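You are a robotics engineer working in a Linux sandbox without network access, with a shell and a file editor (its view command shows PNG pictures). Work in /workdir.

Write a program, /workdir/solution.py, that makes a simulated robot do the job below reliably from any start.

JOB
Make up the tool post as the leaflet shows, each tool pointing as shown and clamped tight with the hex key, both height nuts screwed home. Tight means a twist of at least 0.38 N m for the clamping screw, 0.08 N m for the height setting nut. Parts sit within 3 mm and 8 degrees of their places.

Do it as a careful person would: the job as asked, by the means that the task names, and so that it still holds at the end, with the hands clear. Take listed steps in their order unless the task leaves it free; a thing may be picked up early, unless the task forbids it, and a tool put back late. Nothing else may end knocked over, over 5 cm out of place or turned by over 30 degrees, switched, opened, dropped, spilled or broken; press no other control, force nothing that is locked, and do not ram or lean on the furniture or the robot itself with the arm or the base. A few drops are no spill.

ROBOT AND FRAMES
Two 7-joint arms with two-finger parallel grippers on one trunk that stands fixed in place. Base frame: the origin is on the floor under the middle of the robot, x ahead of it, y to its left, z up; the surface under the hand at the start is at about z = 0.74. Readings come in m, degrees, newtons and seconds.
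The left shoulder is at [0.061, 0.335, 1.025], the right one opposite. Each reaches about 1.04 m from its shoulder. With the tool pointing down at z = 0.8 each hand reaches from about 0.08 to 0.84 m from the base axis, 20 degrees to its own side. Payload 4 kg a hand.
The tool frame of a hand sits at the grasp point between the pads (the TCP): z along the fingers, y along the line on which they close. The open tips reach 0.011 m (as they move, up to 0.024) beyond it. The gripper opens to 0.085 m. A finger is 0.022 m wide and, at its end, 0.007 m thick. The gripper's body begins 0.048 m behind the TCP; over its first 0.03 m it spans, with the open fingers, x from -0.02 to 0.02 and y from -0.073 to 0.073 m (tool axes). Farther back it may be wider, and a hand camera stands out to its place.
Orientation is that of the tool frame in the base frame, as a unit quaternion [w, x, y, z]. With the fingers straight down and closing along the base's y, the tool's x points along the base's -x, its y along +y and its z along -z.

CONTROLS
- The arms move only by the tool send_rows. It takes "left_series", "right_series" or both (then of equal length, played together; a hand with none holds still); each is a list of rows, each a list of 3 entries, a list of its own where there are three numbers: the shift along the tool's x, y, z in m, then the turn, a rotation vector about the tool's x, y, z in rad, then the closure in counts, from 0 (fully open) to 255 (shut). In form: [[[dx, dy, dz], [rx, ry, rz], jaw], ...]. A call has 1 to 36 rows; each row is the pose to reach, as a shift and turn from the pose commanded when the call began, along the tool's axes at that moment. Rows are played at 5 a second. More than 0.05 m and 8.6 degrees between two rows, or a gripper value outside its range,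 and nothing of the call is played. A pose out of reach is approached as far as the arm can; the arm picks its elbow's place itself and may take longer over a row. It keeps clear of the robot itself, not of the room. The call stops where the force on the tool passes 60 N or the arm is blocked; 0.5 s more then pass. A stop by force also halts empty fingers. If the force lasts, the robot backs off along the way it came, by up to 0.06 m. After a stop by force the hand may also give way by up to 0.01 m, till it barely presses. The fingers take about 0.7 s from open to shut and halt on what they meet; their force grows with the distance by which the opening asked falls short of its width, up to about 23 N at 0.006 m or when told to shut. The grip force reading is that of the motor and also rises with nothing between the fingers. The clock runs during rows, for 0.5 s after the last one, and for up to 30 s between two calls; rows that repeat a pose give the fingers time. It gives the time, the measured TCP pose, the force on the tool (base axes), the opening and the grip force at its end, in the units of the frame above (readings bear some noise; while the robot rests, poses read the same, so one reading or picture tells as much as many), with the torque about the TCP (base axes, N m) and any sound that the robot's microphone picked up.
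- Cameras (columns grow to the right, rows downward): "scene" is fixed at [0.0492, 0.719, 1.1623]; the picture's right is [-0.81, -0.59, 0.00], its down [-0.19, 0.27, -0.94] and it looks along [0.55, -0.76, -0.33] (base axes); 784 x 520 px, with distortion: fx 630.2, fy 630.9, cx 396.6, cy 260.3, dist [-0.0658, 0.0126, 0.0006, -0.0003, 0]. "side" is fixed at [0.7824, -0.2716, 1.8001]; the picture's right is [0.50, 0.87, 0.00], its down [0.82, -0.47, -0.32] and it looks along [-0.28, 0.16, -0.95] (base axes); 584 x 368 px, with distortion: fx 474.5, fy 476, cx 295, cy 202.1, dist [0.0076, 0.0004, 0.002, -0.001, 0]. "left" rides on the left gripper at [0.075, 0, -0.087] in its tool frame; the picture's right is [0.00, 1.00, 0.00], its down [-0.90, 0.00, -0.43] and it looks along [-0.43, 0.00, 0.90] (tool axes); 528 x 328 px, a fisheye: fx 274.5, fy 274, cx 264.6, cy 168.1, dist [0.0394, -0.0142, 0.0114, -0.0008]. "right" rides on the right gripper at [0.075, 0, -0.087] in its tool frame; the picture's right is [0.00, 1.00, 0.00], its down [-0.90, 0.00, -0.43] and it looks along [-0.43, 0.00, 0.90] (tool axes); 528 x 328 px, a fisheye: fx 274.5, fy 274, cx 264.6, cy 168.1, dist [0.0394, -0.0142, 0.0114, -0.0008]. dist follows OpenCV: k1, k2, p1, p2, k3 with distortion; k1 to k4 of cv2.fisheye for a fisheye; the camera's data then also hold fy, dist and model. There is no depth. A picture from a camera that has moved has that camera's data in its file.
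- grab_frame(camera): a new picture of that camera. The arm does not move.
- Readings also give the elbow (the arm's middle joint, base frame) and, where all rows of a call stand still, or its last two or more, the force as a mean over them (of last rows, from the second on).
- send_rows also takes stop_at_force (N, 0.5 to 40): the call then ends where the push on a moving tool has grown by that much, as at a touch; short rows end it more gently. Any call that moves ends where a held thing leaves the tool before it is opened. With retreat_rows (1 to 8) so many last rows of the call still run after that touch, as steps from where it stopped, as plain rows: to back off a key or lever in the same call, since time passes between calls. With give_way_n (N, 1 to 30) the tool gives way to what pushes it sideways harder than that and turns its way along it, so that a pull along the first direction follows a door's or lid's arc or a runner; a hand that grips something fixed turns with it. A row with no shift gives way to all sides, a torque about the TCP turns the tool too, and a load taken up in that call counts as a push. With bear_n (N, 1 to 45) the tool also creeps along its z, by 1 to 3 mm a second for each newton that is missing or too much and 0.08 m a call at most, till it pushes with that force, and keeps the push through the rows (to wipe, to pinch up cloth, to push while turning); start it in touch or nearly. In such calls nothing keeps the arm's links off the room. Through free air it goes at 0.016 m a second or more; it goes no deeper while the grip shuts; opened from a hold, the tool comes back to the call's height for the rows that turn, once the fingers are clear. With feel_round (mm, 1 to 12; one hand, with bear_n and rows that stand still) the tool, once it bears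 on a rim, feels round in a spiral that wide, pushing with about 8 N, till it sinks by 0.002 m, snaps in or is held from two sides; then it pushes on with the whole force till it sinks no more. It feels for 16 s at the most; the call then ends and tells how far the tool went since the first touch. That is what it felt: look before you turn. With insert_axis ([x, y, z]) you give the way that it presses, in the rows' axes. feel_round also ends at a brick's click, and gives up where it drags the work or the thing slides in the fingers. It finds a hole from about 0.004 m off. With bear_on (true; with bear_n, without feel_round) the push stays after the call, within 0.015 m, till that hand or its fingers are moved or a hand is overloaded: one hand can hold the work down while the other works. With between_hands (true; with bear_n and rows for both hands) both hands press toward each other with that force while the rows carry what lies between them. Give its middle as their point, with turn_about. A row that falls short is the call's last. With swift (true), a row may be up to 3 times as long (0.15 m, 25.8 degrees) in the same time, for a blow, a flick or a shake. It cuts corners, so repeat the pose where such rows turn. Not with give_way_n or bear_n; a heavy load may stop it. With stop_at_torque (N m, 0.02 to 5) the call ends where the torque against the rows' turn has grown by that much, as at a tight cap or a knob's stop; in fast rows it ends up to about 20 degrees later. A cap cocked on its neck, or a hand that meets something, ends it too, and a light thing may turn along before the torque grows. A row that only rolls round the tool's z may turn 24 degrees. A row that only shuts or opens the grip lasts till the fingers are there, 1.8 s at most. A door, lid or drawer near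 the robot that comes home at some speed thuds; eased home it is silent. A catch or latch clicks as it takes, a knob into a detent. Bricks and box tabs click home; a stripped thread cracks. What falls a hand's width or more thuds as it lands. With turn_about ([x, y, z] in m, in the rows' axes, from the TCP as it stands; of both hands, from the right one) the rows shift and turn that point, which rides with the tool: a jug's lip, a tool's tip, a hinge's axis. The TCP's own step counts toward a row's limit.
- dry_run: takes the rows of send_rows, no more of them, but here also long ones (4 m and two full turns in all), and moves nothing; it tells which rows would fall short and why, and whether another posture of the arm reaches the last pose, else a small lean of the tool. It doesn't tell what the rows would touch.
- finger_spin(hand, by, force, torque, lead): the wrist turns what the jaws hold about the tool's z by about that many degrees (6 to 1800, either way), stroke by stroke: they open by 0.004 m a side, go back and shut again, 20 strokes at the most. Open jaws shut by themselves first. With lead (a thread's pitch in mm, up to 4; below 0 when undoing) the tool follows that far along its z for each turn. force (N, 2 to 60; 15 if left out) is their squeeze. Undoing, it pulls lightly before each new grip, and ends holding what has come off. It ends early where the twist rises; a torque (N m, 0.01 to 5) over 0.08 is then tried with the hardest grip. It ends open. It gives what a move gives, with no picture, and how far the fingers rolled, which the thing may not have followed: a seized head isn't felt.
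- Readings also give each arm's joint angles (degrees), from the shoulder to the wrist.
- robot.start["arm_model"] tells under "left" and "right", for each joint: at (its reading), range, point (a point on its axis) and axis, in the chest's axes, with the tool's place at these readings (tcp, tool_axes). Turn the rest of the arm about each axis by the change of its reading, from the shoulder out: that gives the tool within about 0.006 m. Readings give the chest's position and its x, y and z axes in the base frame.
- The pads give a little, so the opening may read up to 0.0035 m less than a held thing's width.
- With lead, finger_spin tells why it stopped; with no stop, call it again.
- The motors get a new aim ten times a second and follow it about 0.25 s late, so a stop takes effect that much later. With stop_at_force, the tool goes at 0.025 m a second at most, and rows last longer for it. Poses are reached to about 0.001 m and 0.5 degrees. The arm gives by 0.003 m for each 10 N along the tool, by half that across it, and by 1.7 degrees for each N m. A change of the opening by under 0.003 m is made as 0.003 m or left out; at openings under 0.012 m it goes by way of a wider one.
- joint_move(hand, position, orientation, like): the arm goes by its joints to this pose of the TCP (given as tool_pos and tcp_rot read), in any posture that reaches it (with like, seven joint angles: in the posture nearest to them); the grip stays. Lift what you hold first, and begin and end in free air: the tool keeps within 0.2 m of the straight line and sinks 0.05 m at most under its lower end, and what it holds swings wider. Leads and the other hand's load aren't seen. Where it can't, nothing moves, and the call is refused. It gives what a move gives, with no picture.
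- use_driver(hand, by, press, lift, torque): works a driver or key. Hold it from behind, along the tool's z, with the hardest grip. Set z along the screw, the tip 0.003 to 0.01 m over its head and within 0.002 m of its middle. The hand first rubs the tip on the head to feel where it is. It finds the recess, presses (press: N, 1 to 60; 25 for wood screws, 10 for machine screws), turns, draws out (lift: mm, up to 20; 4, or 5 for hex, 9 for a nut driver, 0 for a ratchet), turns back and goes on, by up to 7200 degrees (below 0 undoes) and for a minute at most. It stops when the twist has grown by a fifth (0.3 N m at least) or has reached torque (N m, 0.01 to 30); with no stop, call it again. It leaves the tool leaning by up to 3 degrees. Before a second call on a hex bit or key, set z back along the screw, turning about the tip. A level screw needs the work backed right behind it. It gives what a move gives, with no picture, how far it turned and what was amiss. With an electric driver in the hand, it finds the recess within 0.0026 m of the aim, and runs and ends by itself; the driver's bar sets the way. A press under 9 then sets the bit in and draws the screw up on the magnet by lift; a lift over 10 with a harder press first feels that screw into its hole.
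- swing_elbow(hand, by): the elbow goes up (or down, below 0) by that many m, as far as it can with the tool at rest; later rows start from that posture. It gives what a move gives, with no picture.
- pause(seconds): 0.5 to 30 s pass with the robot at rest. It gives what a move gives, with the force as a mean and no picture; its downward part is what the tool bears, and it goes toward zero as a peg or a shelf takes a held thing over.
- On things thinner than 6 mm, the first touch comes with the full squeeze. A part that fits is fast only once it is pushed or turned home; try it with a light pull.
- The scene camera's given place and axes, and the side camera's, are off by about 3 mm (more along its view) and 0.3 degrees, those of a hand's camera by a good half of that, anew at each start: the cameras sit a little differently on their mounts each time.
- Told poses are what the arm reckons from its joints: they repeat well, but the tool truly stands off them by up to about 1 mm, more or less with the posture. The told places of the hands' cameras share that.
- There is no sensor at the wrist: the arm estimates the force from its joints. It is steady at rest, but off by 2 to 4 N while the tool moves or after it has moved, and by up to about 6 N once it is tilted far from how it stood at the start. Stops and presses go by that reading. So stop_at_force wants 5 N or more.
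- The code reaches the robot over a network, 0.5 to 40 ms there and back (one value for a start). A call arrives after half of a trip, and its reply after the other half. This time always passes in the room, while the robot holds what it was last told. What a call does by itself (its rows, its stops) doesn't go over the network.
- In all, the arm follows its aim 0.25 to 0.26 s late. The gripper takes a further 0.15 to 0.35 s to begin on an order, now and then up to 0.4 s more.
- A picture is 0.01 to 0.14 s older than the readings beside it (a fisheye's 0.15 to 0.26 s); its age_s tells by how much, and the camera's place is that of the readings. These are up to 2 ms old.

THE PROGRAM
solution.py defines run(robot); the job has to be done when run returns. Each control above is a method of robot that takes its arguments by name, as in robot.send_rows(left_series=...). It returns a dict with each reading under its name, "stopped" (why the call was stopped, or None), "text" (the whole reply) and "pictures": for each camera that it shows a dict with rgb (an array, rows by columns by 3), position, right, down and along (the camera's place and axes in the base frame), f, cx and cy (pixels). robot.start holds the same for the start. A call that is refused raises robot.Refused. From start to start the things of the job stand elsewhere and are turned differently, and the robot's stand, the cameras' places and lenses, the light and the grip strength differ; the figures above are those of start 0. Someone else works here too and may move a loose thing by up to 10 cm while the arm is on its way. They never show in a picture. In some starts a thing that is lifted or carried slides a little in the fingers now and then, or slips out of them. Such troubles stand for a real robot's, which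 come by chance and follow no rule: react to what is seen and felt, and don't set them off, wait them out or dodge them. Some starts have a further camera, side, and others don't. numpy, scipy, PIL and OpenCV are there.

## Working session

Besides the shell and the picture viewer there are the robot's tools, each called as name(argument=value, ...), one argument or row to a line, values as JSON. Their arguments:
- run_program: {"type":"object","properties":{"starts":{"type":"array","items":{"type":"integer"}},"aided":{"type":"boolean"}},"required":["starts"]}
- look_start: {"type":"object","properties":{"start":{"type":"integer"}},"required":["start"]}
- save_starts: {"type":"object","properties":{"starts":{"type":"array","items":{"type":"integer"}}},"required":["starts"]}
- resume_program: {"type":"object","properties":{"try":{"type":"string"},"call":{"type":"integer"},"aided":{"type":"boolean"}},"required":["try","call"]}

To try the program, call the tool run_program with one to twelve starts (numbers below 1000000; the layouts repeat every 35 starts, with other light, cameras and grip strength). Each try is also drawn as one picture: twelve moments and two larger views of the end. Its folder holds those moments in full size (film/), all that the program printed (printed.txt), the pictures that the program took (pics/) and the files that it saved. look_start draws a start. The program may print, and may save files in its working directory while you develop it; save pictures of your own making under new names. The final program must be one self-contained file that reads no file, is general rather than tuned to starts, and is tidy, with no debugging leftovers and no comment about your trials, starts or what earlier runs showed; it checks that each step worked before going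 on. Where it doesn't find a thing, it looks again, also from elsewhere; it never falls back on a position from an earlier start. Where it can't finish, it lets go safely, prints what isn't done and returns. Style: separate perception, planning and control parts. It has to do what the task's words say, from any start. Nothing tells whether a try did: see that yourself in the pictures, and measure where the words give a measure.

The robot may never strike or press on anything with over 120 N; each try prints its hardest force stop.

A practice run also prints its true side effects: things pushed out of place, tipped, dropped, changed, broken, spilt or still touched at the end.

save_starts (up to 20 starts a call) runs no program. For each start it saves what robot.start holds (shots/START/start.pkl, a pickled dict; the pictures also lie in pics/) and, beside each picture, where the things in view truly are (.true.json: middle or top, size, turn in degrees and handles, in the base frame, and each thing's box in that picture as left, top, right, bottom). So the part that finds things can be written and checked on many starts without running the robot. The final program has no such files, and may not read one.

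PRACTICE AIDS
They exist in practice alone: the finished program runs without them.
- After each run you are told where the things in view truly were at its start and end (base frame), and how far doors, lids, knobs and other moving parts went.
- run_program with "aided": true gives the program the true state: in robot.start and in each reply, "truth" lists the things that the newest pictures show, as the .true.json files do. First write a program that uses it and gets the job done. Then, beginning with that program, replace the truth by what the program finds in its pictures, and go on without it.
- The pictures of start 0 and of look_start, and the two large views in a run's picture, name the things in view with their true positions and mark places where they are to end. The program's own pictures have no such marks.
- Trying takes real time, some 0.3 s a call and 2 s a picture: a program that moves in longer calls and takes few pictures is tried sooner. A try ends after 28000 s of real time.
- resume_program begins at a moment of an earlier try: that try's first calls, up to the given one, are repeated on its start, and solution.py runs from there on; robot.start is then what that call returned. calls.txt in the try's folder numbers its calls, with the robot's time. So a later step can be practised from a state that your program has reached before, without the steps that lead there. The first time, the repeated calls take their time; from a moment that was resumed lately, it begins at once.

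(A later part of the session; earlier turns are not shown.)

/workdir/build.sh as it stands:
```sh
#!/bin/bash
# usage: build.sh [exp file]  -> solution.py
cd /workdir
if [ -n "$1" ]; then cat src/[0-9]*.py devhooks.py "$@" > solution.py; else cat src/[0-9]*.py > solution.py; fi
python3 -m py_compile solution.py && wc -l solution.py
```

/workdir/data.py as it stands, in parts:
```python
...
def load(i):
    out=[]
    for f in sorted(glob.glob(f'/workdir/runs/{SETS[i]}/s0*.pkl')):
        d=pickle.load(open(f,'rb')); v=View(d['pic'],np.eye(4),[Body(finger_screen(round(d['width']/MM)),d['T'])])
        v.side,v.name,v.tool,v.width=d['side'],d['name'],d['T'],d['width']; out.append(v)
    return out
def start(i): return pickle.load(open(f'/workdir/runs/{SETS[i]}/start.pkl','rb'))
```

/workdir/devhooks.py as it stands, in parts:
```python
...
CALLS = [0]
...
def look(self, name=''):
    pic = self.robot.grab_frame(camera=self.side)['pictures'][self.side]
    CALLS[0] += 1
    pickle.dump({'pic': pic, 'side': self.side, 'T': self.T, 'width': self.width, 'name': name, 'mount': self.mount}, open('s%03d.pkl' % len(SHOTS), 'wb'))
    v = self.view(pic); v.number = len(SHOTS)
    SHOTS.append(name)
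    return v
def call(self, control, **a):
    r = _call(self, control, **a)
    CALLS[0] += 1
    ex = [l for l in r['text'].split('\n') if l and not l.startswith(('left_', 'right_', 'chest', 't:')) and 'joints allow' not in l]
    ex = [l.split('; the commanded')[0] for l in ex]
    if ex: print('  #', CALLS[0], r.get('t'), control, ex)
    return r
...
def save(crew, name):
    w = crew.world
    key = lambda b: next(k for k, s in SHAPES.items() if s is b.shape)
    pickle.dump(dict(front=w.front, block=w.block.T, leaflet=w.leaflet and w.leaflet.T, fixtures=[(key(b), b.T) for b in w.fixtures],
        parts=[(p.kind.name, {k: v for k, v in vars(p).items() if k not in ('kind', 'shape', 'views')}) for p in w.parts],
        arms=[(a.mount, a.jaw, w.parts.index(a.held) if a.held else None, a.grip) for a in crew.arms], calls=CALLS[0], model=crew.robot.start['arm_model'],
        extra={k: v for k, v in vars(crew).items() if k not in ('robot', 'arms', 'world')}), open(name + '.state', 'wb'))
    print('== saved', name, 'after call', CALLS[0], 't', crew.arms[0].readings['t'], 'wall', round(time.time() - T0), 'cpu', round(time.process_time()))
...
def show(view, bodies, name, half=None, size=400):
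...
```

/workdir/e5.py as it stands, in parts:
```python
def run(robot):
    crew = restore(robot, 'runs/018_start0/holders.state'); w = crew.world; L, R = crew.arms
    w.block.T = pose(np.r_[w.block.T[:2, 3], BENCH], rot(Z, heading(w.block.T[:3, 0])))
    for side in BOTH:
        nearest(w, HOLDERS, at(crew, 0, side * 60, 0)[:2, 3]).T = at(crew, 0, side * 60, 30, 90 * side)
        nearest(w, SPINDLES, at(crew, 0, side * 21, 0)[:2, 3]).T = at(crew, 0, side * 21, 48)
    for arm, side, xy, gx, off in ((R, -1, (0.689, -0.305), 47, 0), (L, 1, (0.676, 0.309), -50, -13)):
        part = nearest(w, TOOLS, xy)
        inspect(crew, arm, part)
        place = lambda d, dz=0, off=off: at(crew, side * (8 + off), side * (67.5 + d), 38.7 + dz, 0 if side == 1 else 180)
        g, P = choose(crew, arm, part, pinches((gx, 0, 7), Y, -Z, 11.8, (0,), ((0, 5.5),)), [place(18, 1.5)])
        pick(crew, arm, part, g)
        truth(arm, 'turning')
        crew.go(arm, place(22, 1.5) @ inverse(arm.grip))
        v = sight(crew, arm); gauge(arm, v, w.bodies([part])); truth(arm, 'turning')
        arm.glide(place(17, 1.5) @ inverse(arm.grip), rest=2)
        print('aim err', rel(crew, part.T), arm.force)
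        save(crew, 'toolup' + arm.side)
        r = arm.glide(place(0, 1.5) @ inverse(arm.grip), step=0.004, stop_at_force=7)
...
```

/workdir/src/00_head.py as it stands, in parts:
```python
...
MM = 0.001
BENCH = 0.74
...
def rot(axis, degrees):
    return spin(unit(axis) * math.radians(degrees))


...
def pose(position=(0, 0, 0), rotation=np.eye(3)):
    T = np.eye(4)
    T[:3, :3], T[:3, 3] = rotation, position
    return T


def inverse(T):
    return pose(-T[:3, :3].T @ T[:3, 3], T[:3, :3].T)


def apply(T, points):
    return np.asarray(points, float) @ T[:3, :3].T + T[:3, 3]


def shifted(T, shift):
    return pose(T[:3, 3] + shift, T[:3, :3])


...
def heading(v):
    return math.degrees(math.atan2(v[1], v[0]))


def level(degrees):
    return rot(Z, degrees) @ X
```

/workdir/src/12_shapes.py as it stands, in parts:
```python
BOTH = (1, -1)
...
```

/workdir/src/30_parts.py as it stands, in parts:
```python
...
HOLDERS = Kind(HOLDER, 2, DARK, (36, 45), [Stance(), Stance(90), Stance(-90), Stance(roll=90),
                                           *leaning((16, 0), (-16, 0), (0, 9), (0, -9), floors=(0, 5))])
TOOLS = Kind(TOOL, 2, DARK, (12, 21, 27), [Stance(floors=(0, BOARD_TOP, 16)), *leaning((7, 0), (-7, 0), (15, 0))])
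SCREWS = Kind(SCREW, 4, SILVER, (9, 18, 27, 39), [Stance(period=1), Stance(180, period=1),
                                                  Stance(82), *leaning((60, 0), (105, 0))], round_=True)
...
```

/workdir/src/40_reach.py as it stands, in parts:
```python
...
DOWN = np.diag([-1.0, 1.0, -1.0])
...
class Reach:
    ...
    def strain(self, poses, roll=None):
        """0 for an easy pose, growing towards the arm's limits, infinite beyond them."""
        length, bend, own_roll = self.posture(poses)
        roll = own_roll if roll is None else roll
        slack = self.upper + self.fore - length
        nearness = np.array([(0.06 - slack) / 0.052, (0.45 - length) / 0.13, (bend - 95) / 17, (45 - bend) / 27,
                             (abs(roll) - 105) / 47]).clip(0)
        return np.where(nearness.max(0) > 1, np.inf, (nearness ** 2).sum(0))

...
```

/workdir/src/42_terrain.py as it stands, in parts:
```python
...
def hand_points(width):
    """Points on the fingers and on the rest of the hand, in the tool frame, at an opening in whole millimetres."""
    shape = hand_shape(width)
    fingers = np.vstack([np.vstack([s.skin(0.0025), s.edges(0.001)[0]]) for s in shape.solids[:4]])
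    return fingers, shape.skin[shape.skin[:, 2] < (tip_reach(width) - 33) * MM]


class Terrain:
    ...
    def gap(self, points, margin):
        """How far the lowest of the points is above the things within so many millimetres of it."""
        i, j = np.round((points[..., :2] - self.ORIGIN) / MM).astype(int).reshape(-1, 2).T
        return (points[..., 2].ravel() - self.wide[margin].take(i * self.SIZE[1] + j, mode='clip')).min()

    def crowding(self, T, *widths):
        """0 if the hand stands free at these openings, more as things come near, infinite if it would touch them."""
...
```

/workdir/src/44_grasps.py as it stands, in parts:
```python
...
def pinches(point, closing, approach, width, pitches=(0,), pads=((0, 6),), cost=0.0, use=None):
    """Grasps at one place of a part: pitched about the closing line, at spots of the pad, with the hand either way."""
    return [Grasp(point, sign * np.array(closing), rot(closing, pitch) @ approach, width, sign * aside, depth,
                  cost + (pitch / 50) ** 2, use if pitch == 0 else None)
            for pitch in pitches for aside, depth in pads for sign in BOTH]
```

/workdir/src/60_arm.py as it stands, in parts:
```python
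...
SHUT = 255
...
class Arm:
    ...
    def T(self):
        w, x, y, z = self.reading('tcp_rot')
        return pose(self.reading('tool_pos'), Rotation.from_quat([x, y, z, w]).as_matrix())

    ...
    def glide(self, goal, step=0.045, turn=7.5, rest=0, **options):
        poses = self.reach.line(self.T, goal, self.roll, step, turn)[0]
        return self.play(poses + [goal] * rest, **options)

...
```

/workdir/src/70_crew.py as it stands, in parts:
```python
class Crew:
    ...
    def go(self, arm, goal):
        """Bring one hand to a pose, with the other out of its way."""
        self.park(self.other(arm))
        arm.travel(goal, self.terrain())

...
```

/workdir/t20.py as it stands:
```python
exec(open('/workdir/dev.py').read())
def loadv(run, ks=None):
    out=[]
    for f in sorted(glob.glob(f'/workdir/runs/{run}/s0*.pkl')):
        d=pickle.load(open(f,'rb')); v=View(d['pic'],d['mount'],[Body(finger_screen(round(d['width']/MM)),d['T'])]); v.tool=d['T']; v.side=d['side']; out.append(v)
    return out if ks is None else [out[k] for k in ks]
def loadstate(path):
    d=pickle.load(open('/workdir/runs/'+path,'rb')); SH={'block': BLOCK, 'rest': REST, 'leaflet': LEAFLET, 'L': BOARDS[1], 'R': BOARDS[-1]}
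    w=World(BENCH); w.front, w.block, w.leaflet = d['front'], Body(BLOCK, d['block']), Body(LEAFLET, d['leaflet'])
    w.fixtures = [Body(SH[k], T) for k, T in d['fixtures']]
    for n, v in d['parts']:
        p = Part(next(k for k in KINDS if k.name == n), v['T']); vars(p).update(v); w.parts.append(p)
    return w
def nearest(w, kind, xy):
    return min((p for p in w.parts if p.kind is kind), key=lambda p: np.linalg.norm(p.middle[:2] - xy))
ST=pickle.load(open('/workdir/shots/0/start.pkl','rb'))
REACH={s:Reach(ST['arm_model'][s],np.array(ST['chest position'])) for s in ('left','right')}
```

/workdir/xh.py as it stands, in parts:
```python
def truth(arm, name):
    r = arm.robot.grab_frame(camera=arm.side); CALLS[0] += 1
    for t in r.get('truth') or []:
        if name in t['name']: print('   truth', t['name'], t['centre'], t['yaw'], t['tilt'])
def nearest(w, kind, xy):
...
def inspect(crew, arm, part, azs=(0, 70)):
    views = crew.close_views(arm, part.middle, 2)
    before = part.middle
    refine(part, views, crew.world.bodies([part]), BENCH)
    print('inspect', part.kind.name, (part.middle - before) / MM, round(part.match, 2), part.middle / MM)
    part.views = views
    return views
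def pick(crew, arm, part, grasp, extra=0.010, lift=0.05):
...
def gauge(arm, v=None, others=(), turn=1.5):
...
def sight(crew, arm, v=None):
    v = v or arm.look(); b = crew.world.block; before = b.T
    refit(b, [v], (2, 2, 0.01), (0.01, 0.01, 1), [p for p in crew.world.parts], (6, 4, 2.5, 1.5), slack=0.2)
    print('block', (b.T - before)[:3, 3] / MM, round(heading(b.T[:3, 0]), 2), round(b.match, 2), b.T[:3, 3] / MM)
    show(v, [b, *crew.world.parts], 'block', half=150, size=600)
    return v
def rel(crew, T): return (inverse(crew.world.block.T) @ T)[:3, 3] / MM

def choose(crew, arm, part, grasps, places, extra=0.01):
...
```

View /workdir/runs/019_start0/film.png

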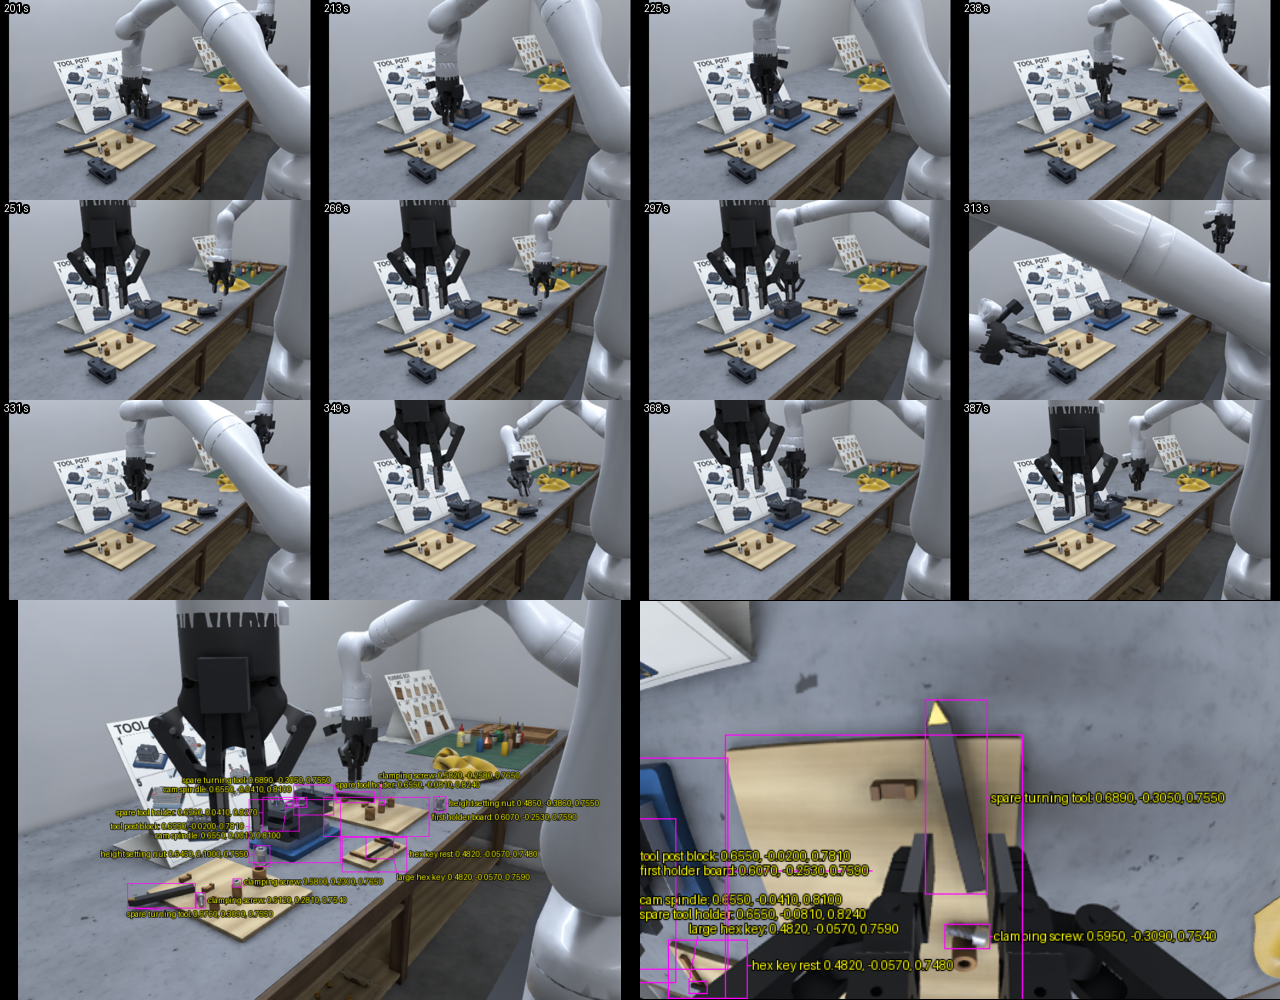

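```bash
cd /workdir && cat > t21.py <<'EOF'
exec(open('/workdir/t20.py').read())
w=loadstate('018_start0/holders.state')
w.block.T = pose(np.r_[w.block.T[:2, 3], BENCH], rot(Z, heading(w.block.T[:3, 0])))
at=lambda x,y,z,yaw=0: w.block.T @ pose(np.array([x, y, z]) * MM, rot(Z, yaw))
for side in BOTH:
    nearest(w, HOLDERS, at(0, side * 60, 0)[:2, 3]).T = at(0, side * 60, 30, 90 * side)
def chk(part,grasps,places,r):
  terrain=w.terrain([part]); print(part.T)
  for g in grasps:
    f,h=hand_points(22); T=part.T@g.T
    print(terrain.gap(apply(T,f),1),terrain.gap(apply(T,h),3))
    print([(round(float(r.strain(P@g.T)),1), float(terrain.crowding(P@g.T,g.width,g.width+.005))) for P in places], [(round(float(r.strain(part.T@tw@g.T)),1), float(terrain.crowding(part.T@tw@g.T,g.width,g.width+.01))) for tw in part.kind.twins if (part.T@tw@g.T)[2,2]<-.5])
for s,side,xy,gx,off in (('right', -1, (0.689, -0.305), 47, 0), ('left', 1, (0.676, 0.309), -50, -13)):
    chk(nearest(w,TOOLS,xy),pinches((gx, 0, 7), Y, -Z, 11.8, (0,), ((0, 5.5),)),[at(side * (8 + off), side * (67.5 + d), 40.2, 0 if side == 1 else 180) for d in (0,18)],REACH[s])
EOF
python3 t21.py
```

```text
[[ 0.9806 -0.1957 -0.0102  0.6898]
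 [ 0.196   0.9796  0.0436 -0.3052]
 [ 0.0014 -0.0447  0.999   0.7495]
 [ 0.      0.      0.      1.    ]]
0.0020566919864805078 0.03565886245820371
[(0.0, inf), (0.0, 5.0)] [(inf, 0.0)]
0.0020566919864805078 0.03565886245820371
[(inf, inf), (inf, 5.0)] [(0.0, 0.0)]
[[ 0.4312 -0.9022 -0.0048  0.6769]
 [ 0.9022  0.4311  0.0114  0.3088]
 [-0.0082 -0.0093  0.9999  0.7484]
 [ 0.      0.      0.      1.    ]]
0.0022916163548827306 0.02492497573349728
[(1.0, inf), (inf, 5.0)] [(0.0, 2.5)]
0.0022916163548827306 0.02422436725977517
[(0.0, inf), (0.0, 5.0)] [(0.0, 2.5)]
```

```bash
cd /workdir && python3 -c "
import pickle
s=pickle.load(open('shots/0/start.pkl','rb'))
for k in ('left','right'): print(s['arm_model'][k]['range'], s['arm_model'][k]['at'])
print(s['text'][-900:])
"; grep -h "joints allow" -B0 runs/012_start0/printed.txt; grep -h "joint angles" runs/012_start0/printed.txt
```

```text
[[-175.0, 175.0], [-126.0, 126.0], [-175.0, 175.0], [2.0, 145.0], [-175.0, 175.0], [-117.0, 117.0], [-175.0, 175.0]] [8.48, 15.5, -23.03, 80.36, 6.02, 85.37, 148.72]
[[-175.0, 175.0], [-126.0, 126.0], [-175.0, 175.0], [2.0, 145.0], [-175.0, 175.0], [-117.0, 117.0], [-175.0, 175.0]] [-35.6, 19.7, -74.53, 86.77, 18.98, 87.84, 141.28]
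t: 0.0
left_tool_pos: [0.4341, 0.1516, 1.0965]
left_tcp_rot: [0.0, -0.001, 1.0, 0.0]
left_force: [0.0, 0.0, 0.0]
left_moment: [0.0, 0.0, 0.0]
left_width: 0.0853
left_grasp_force: 0.0
left_joint angles: [8.5, 15.5, -23.0, 80.4, 6.0, 85.4, 148.7]
left_elbow: [0.1701, 0.3201, 1.4309]
right_tool_pos: [0.4061, -0.2155, 1.1038]
right_tcp_rot: [0.0, 0.0, 1.0, 0.0]
right_force: [0.0, 0.0, 0.0]
right_moment: [0.0, 0.0, 0.0]
right_width: 0.0853
right_grasp_force: 0.0
right_joint angles: [-35.6, 19.7, -74.5, 86.8, 19.0, 87.8, 141.3]
right_elbow: [0.1651, -0.4169, 1.4231]
chest position: [-0.0, 0.0001, 1.025]
chest axes: [[1.0, 0.0004, 0.0], [-0.0004, 1.0, 0.0], [0.0, 0.0, 1.0]]
right joints allow a turn about the tool's z of: [260.0, -130.0]
--
left joints allow a turn about the tool's z of: [300.0, -80.0]
left_joint angles: [1.0, -0.8, 25.2, 110.4, 0.3, 70.2, 74.3]
right_joint angles: [13.1, 59.9, -26.3, 57.2, 26.9, 67.1, 52.2]
left_joint angles: [36.2, 64.0, 34.2, 48.6, -33.8, 76.4, -99.8]
right_joint angles: [-42.0, 0.3, -17.9, 109.3, 0.3, 70.3, 73.7]
```

```bash
cd /workdir && sed -i 's|(abs(roll) - 105) / 47\]|(abs(roll) - 110) / 58]|' src/40_reach.py && python3 - <<'EOF'
s=open('e5.py').read()
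s=s.replace("    for arm, side, xy, gx, off in","""    for arm, side in ((R, -1), (L, 1)):
        arm.jaw = SHUT
        T = at(crew, 0, side * 72, 120) @ pose(rotation=rot(Z, 180) @ DOWN)
        crew.go(arm, T)
        arm.glide(shifted(T, -0.029 * Z), step=0.005, stop_at_force=15); print('pushed', rel(crew, arm.T)); arm.glide(T, rest=2); truth(arm, 'tool holder')
    for arm, side, xy, gx, off in""").replace("11.8, (0,), ((0, 5.5),)), [place(18, 1.5)]","11.8, (0, 12, -12), ((0, 5.5), (0, 3.5))), [place(0, 1.5)]").replace("side * 72, 120","side * 73, 125").replace("-0.029","-0.033")
open('e5.py','w').write(s)
EOF
sed -i 's/11.8, (0,), ((0, 5.5),))/11.8, (0,12,-12), ((0, 5.5),(0,3.5)))/' t21.py; python3 t21.py | grep "(" ; ./build.sh xh.py e5.py
```

```text
[(0.0, inf), (0.0, 5.0)] [(inf, 0.0)]
[(0.6, inf), (0.7, 5.0)] [(0.0, 0.0)]
[(0.0, inf), (0.0, 3.0)] [(inf, 0.0)]
[(0.6, inf), (0.7, 3.0)] [(0.0, 0.0)]
[(0.1, 5.0), (0.1, 3.0)] [(inf, 0.0)]
[(0.5, 5.0), (0.5, 3.0)] [(inf, 0.0)]
[(0.1, 5.0), (0.1, 3.0)] [(inf, 0.0)]
[(0.5, 5.0), (0.5, 3.0)] [(inf, 0.0)]
[(0.0, inf), (0.0, inf)] [(inf, inf)]
[(0.7, inf), (0.8, inf)] [(0.0, inf)]
[(0.0, inf), (0.0, inf)] [(inf, 0.0)]
[(0.7, inf), (0.8, inf)] [(0.0, 0.0)]
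[(0.5, inf), (0.6, 5.0)] [(0.0, 2.5)]
[(0.0, inf), (0.0, 5.0)] [(0.0, 2.5)]
[(0.5, inf), (0.6, 3.0)] [(0.0, 2.5)]
[(0.0, inf), (0.0, 3.0)] [(0.0, 2.5)]
[(0.6, inf), (0.7, inf)] [(0.0, inf)]
[(0.0, inf), (0.0, inf)] [(0.0, inf)]
[(0.6, inf), (0.7, inf)] [(0.0, 2.5)]
[(0.0, inf), (0.0, inf)] [(0.0, 2.5)]
[(0.3, 5.0), (0.4, 3.0)] [(0.0, inf)]
[(0.0, 5.0), (0.0, 3.0)] [(0.0, inf)]
[(0.3, 5.0), (0.4, 3.0)] [(0.0, 2.5)]
[(0.0, 5.0), (0.0, 3.0)] [(0.0, 2.5)]
1574 solution.py
```

```bash
cd /workdir && python3 - <<'EOF'
s=open('e5.py').read()
s=s.replace("47, 0), (L","40, 13), (L").replace("-50, -13","-46, -21").replace("(0, 12, -12), ((0, 5.5), (0, 3.5))","(0,), ((0, 5.5),)")
a=s.index("        if off:")
s=s[:a]+'''        arm.jaw = SHUT
        end, o = (62, 1) if off > 0 else (-46, -1)
        R_ = rot(Y, 10 * o * side) @ arm.T[:3, :3]
        push = lambda x, z: pose(apply(at(crew, side * x, side * 67.5, z), [0, 0, 0]), R_) @ pose([0, 0, -0.02])
        arm.glide(push(end + off + o * 15, 75), rest=2)
        arm.glide(push(end + off + o * 15, 45), step=0.01, stop_at_force=10)
        arm.glide(push(end + o * 11, 45), step=0.004, stop_at_force=10)
        arm.glide(push(end + o * 17, 75), step=0.01, rest=2)
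        part.T = place(0, 0, 0)
        v = sight(crew, arm); truth(arm, 'turning')
    save(crew, 'tools')
'''
open('e5.py','w').write(s)
EOF
sed -i 's/47, 0), (/40, 13), (/; s/-50, -13/-46, -21/; s/(0,12,-12), ((0, 5.5),(0,3.5))/(0,), ((0,5.5),)/' t21.py;  python3 t21.py | grep "(" ; ./build.sh xh.py e5.py
```

```text
[(0.0, 2.5), (0.0, 2.5)] [(inf, 0.0)]
[(0.6, 2.5), (0.7, 2.5)] [(0.0, 0.0)]
[(0.5, inf), (0.6, 2.5)] [(0.0, 0.0)]
[(0.0, inf), (0.0, 2.5)] [(0.0, 0.0)]
1575 solution.py
```

resume_program(
  try="018_start0",
  call=260,
  aided=true,
)

```text
start 0: the program crashed; ended at 457 s after 59 calls; force stops 0; side effects: none; picture: runs/020_start0/film.png
truly, at the start (base frame, m): locking plunger middle [0.632, -0.467, 0.748], turned -72.0 degrees; cam spindle middle [0.452, -0.312, 0.762], turned 132.0 degrees; spare tool holder middle [0.464, -0.202, 0.773], turned 150.0 degrees; spare turning tool middle [0.689, -0.305, 0.755], turned 101.0 degrees; locking plunger middle [0.728, 0.095, 0.748], turned -130.0 degrees; cam spindle middle [0.58, 0.175, 0.773], turned -90.0 degrees; spare tool holder middle [0.521, 0.354, 0.768], turned 85.0 degrees; spare turning tool middle [0.676, 0.309, 0.755], turned 155.0 degrees; clamping screw middle [0.582, -0.258, 0.765], turned -89.0 degrees; clamping screw middle [0.595, -0.309, 0.754], turned 133.0 degrees; height setting nut middle [0.485, -0.386, 0.755], turned 1.0 degrees; clamping screw middle [0.58, 0.23, 0.765], turned -90.0 degrees; clamping screw middle [0.612, 0.281, 0.754], turned -158.0 degrees; height setting nut middle [0.645, 0.1, 0.755], turned 53.0 degrees; large hex key middle [0.482, -0.057, 0.759], turned -95.0 degrees; second holder board middle [0.605, 0.225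, 0.759], turned -90.0 degrees
truly, at the end (base frame, m): cam spindle middle [0.655, -0.041, 0.81], turned 121.0 degrees; spare tool holder middle [0.655, -0.079, 0.798], turned -90.0 degrees; spare turning tool middle [0.648, -0.086, 0.786], turned -91.0 degrees; cam spindle middle [0.655, 0.001, 0.81], turned -118.0 degrees; spare tool holder middle [0.655, 0.04, 0.798], turned 90.0 degrees; spare turning tool middle [0.676, 0.309, 0.755], turned 155.0 degrees; clamping screw middle [0.582, -0.258, 0.765], turned -89.0 degrees; clamping screw middle [0.595, -0.309, 0.754], turned 133.0 degrees; height setting nut middle [0.485, -0.386, 0.755], turned 1.0 degrees; clamping screw middle [0.58, 0.23, 0.765], turned -90.0 degrees; clamping screw middle [0.612, 0.281, 0.754], turned -158.0 degrees; height setting nut middle [0.645, 0.1, 0.755], turned 53.0 degrees; second holder board middle [0.605, 0.225, 0.759], turned -90.0 degrees; tool post block middle [0.655, -0.02, 0.781], turned -90.0 degrees; tool post leaflet middle [0.862, 0.017, 0.873], turned -89.0 degrees; hex key rest middle [0.482, -0.057, 0.748], turned -95.0 degrees
pushed [ -0.58 -73.94  91.6 ]
   truth spare tool holder [0.655, -0.08, 0.798] -90.0 0
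   truth spare tool holder [0.656, 0.041, 0.827] 90.0 5
pushed [-0.62 72.76 91.6 ]
   truth spare tool holder [0.655, -0.08, 0.798] -90.0 0
   truth spare tool holder [0.655, 0.04, 0.798] 90.0 0
inspect tool [-0.46  0.03 -0.52] 0.76 [ 689.3  -304.93  754.98]
cost 3.22
pick strain 1.8544699266722777e-05 crowd 0.0
hover [ 0.01 -0.03 -0.  ] 0.74
down None [ 0.17 -0.41 -0.41] [-1.3 -0.1  0.5]
width 12.0 0.011800000000000001 22.9 [-1.3  0.   0.6]
lifted 0.012 [-1.2 -0.7 -1.3]
gauge [-0.09  0.58  0.02] [0.56 0.48 0.72] 0.64
   truth spare turning tool [0.689, -0.305, 0.806] 101.0 0
   truth spare turning tool [0.676, 0.309, 0.755] 155.0 0
block [-0.61  0.57 -0.  ] 0.15 0.7 [654.69 -19.48 740.  ]
gauge [-0.11 -0.46 -0.65] [ 0.12  0.47 -0.14] 0.69
   truth spare turning tool [0.635, -0.11, 0.786] -89.0 1
   truth spare turning tool [0.676, 0.309, 0.755] 155.0 0
aim err [-20.82 -85.14  40.58] [ 1.2  0.  -0.5]
== saved toolupright after call 297 t 429.4 wall 39 cpu 4
after [-20.62 -66.92  41.16] [ 0.8 -1.2  2.4]
   truth spare turning tool [0.634, -0.087, 0.787] -90.0 1
   truth spare turning tool [0.676, 0.309, 0.755] 155.0 0
block [ 0.14 -0.44 -0.  ] 0.29 0.72 [654.83 -19.92 740.  ]
   truth spare turning tool [0.634, -0.086, 0.786] -90.0 0
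   truth spare turning tool [0.676, 0.309, 0.755] 155.0 0
block [-0.11  0.46 -0.  ] 0.15 0.72 [654.71 -19.46 740.  ]
   truth spare turning tool [0.648, -0.086, 0.786] -91.0 0
   truth spare turning tool [0.676, 0.309, 0.755] 155.0 0
inspect tool [-0.75  0.11  0.53] 0.76 [676.16 308.93 754.94]
cost inf
Traceback (most recent call last):
  File "solution.py", line 1550, in run
    g, P = choose(crew, arm, part, pinches((gx, 0, 7), Y, -Z, 11.8, (0,), ((0, 5.5),)), [place(0, 1.5)])
           ~~~~~~^^^^^^^^^^^^^^^^^^^^^^^^^^^^^^^^^^^^^^^^^^^^^^^^^^^^^^^^^^^^^^^^^^^^^^^^^^^^^^^^^^^^^^^
  File "solution.py", line 1524, in choose
    assert np.isfinite(cost)
           ~~~~~~~~~~~^^^^^^
AssertionError
```

```bash
cd /workdir && python3 - <<'EOF'
s=open('e5.py').read()
a=s.index("    w.block.T = pose"); b=s.index("    for arm, side, xy, gx, off in")
s=s[:a]+"    L.jaw = R.jaw = SHUT; R.held = None; CALLS[0] = 310\n    nearest(w, TOOLS, (0.63, -0.1)).T = at(crew, -8, -66.5, 38.7, 180)\n"+s[b:]
s=s.replace("018_start0/holders","020_start0/toolupright").replace("((R, -1, (0.689, -0.305), 40, 13), (L, 1, (0.676, 0.309), -46, -21))","((L, 1, (0.676, 0.309), -46, -24),)")
s+='''    arm, side = R, -1
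    part = nearest(w, SCREWS, (0.582, -0.258))
    inspect(crew, arm, part)
    g, P = choose(crew, arm, part, [x for a in range(0, 180, 30) for x in pinches((0, 0, 26), level(a), -Z, 12.7, (0,), ((0, 5),))], [at(crew, -26, side * 68.5, 67.5, a) for a in range(0, 360, 30)])
    pick(crew, arm, part, g)
    up = lambda d: shifted(at(crew, -26, side * 68.5, 67.5, heading(P[:3, 0])), d * MM * Z) @ inverse(arm.grip)
    crew.go(arm, up(12))
    v = sight(crew, arm); gauge(arm, v)
    arm.glide(up(4), rest=2)
    print('aim err', rel(crew, part.T), arm.force); truth(arm, 'screw')
    save(crew, 'screwup')
    arm.glide(up(-15), step=0.003, stop_at_force=6)
    print('touch', rel(crew, part.T), arm.force); truth(arm, 'screw')
    for k in range(2):
        r = arm.call('finger_spin', hand=arm.side, by=720, lead=1.25)
        print('spun', rel(crew, part.T), arm.force, arm.width, arm.roll); truth(arm, 'screw'); show(arm.look(), [part], 'spun')
    save(crew, 'spun')
'''
open('e6.py','w').write(s)
s=open('xh.py').read()
s=s.replace("if name in t['name']: print","if name in t['name'] and np.linalg.norm(np.array(t['centre'][:2]) - arm.T[:2, 3]) < 0.09: print")
open('xh.py','w').write(s)
EOF
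tail -16 runs/020_start0/calls.txt; ./build.sh xh.py e6.py
```

```text
304 435.2 s send_rows
305 436.9 s send_rows
306 438.4 s send_rows
307 440.1 s send_rows
308 440.1 s grab_frame
309 440.2 s grab_frame
310 441.2 s send_rows
311 445.6 s send_rows
312 446.7 s send_rows
313 450.1 s send_rows
314 451.9 s send_rows
315 451.9 s grab_frame
316 453.0 s send_rows
317 455.7 s send_rows
318 456.8 s send_rows
319 456.8 s grab_frame
1585 solution.py
```

```bash
cd /workdir && sed -i 's/CALLS\[0\] = 310/CALLS[0] = 309/' e6.py && ./build.sh xh.py e6.py
```

```text
1585 solution.py
```

resume_program(
  try="020_start0",
  call=309,
  aided=true,
)

```text
start 0: the program ran to its end; ended at 622 s after 69 calls; force stops 0; side effects: none; picture: runs/021_start0/film.png
truly, at the start (base frame, m): locking plunger middle [0.632, -0.467, 0.748], turned -72.0 degrees; cam spindle middle [0.452, -0.312, 0.762], turned 132.0 degrees; spare tool holder middle [0.464, -0.202, 0.773], turned 150.0 degrees; spare turning tool middle [0.689, -0.305, 0.755], turned 101.0 degrees; locking plunger middle [0.728, 0.095, 0.748], turned -130.0 degrees; cam spindle middle [0.58, 0.175, 0.773], turned -90.0 degrees; spare tool holder middle [0.521, 0.354, 0.768], turned 85.0 degrees; spare turning tool middle [0.676, 0.309, 0.755], turned 155.0 degrees; clamping screw middle [0.582, -0.258, 0.765], turned -89.0 degrees; clamping screw middle [0.595, -0.309, 0.754], turned 133.0 degrees; height setting nut middle [0.485, -0.386, 0.755], turned 1.0 degrees; clamping screw middle [0.58, 0.23, 0.765], turned -90.0 degrees; clamping screw middle [0.612, 0.281, 0.754], turned -158.0 degrees; height setting nut middle [0.645, 0.1, 0.755], turned 53.0 degrees; large hex key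 middle [0.482, -0.057, 0.759], turned -95.0 degrees; second holder board middle [0.605, 0.225, 0.759], turned -90.0 degrees
truly, at the end (base frame, m): cam spindle middle [0.655, -0.041, 0.81], turned 121.0 degrees; spare tool holder middle [0.655, -0.08, 0.798], turned -90.0 degrees; spare turning tool middle [0.648, -0.087, 0.786], turned -91.0 degrees; cam spindle middle [0.655, 0.001, 0.81], turned -118.0 degrees; spare tool holder middle [0.655, 0.04, 0.798], turned 90.0 degrees; spare turning tool middle [0.63, 0.086, 0.746], turned -101.0 degrees; clamping screw middle [0.629, -0.089, 0.809], turned -88.0 degrees; clamping screw middle [0.595, -0.309, 0.754], turned 133.0 degrees; height setting nut middle [0.485, -0.386, 0.755], turned 1.0 degrees; clamping screw middle [0.58, 0.23, 0.765], turned -90.0 degrees; clamping screw middle [0.612, 0.281, 0.754], turned -158.0 degrees; height setting nut middle [0.642, 0.114, 0.755], turned 61.0 degrees; tool post block middle [0.655, -0.02, 0.781], turned -90.0 degrees; hex key rest middle [0.482, -0.057, 0.748], turned -95.0 degrees; large hex key middle [0.482, -0.057, 0.759], turned -95.0 degrees; first holder board middle [0.607, -0.253, 0.759], turned -89.0 degrees
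inspect tool [-0.63  0.37  0.55] 0.75 [676.28 309.19 754.96]
cost 2.6
pick strain 0.0 crowd 0.0
hover [ 0.01  0.08 -0.  ] 0.77
down None [ 0.59  0.47 -0.63] [ 1.5 -1.5 -0.3]
width 12.0 0.011800000000000001 22.9 [ 1.2 -1.4 -0.8]
lifted 0.012 [ 2.4  0.5 -3.3]
gauge [-0.08  0.32 -0.49] [ 0.53  0.83 -0.31] 0.83
   truth spare turning tool [0.676, 0.308, 0.805] 155.0 0
block [ 0.18 -1.04  0.  ] -0.0 0.76 [654.87 -20.52 740.  ]
gauge [-0.05 -0.62  1.03] [ 0.05 -1.38 -0.59] 0.68
   truth spare turning tool [0.638, 0.07, 0.787] 90.0 1
aim err [-15.67  84.15  40.49] [-0.3 -2.  -2.4]
== saved toolupleft after call 334 t 472.3 wall 57 cpu 3
  # 335 473.8 send_rows ['stopped in row 5 (left hand): the force on the tool changed by as much as was asked']
after [-16.12  79.79  39.98] [-1.2 -0.5 -4.3]
   truth spare turning tool [0.639, 0.059, 0.787] 90.0 1
block [0.03 0.65 0.  ] 0.06 0.74 [654.91 -19.87 740.  ]
   truth spare turning tool [0.63, 0.086, 0.746] -101.0 179
block [-0.06 -0.22 -0.  ] -0.03 0.72 [654.85 -20.09 740.  ]
   truth spare turning tool [0.63, 0.086, 0.746] -101.0 179
== saved tools after call 346 t 483.7 wall 70 cpu 3
inspect screw [-0.43  0.26 -0.02] 0.8 [ 581.74 -258.45  764.85]
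cost 0.2
pick strain 0.0 crowd 0.0
hover [ 0.09 -0.09  0.  ] 0.8
down None [0.47 0.13 0.41] [0.5 0.5 0.2]
width 13.2 0.0127 22.9 [0.7 0.5 0.6]
lifted 0.0132 [ 0.8 -0.7 -1.3]
gauge [-0.3   1.12  0.22] [ 0.13  0.21 -0.  ] 0.71
block [0.24 0.32 0.  ] 0.05 0.72 [655.09 -19.77 740.  ]
gauge [-0.32 -0.09  0.16] [-0.1   0.09  0.  ] 0.73
aim err [-26.04 -68.87  71.83] [ 0.5 -0.9  0.5]
   truth clamping screw [0.629, -0.088, 0.827] -90.0 1
== saved screwup after call 370 t 515.0 wall 94 cpu 6
  # 371 517.0 send_rows ['stopped in row 7 (right hand): the force on the tool changed by as much as was asked']
touch [-26.   -69.43  58.83] [ 1.1 -0.4  2.1]
   truth clamping screw [0.629, -0.088, 0.814] -90.0 0
  # 373 565.0 finger_spin ['fingers rolled: 720.0', 'strokes: 5']
spun [-27.36 -68.59  57.32] [-0.2 -0.6 -0.3] 0.0213 100.4
   truth clamping screw [0.629, -0.088, 0.811] -89.0 0
  # 376 622.1 finger_spin ['fingers rolled: 720.0', 'strokes: 5']
spun [-26.89 -68.02  55.22] [0.7 0.4 0.1] 0.02 102.5
   truth clamping screw [0.629, -0.089, 0.809] -88.0 0
== saved spun after call 378 t 622.1 wall 171 cpu 6
```

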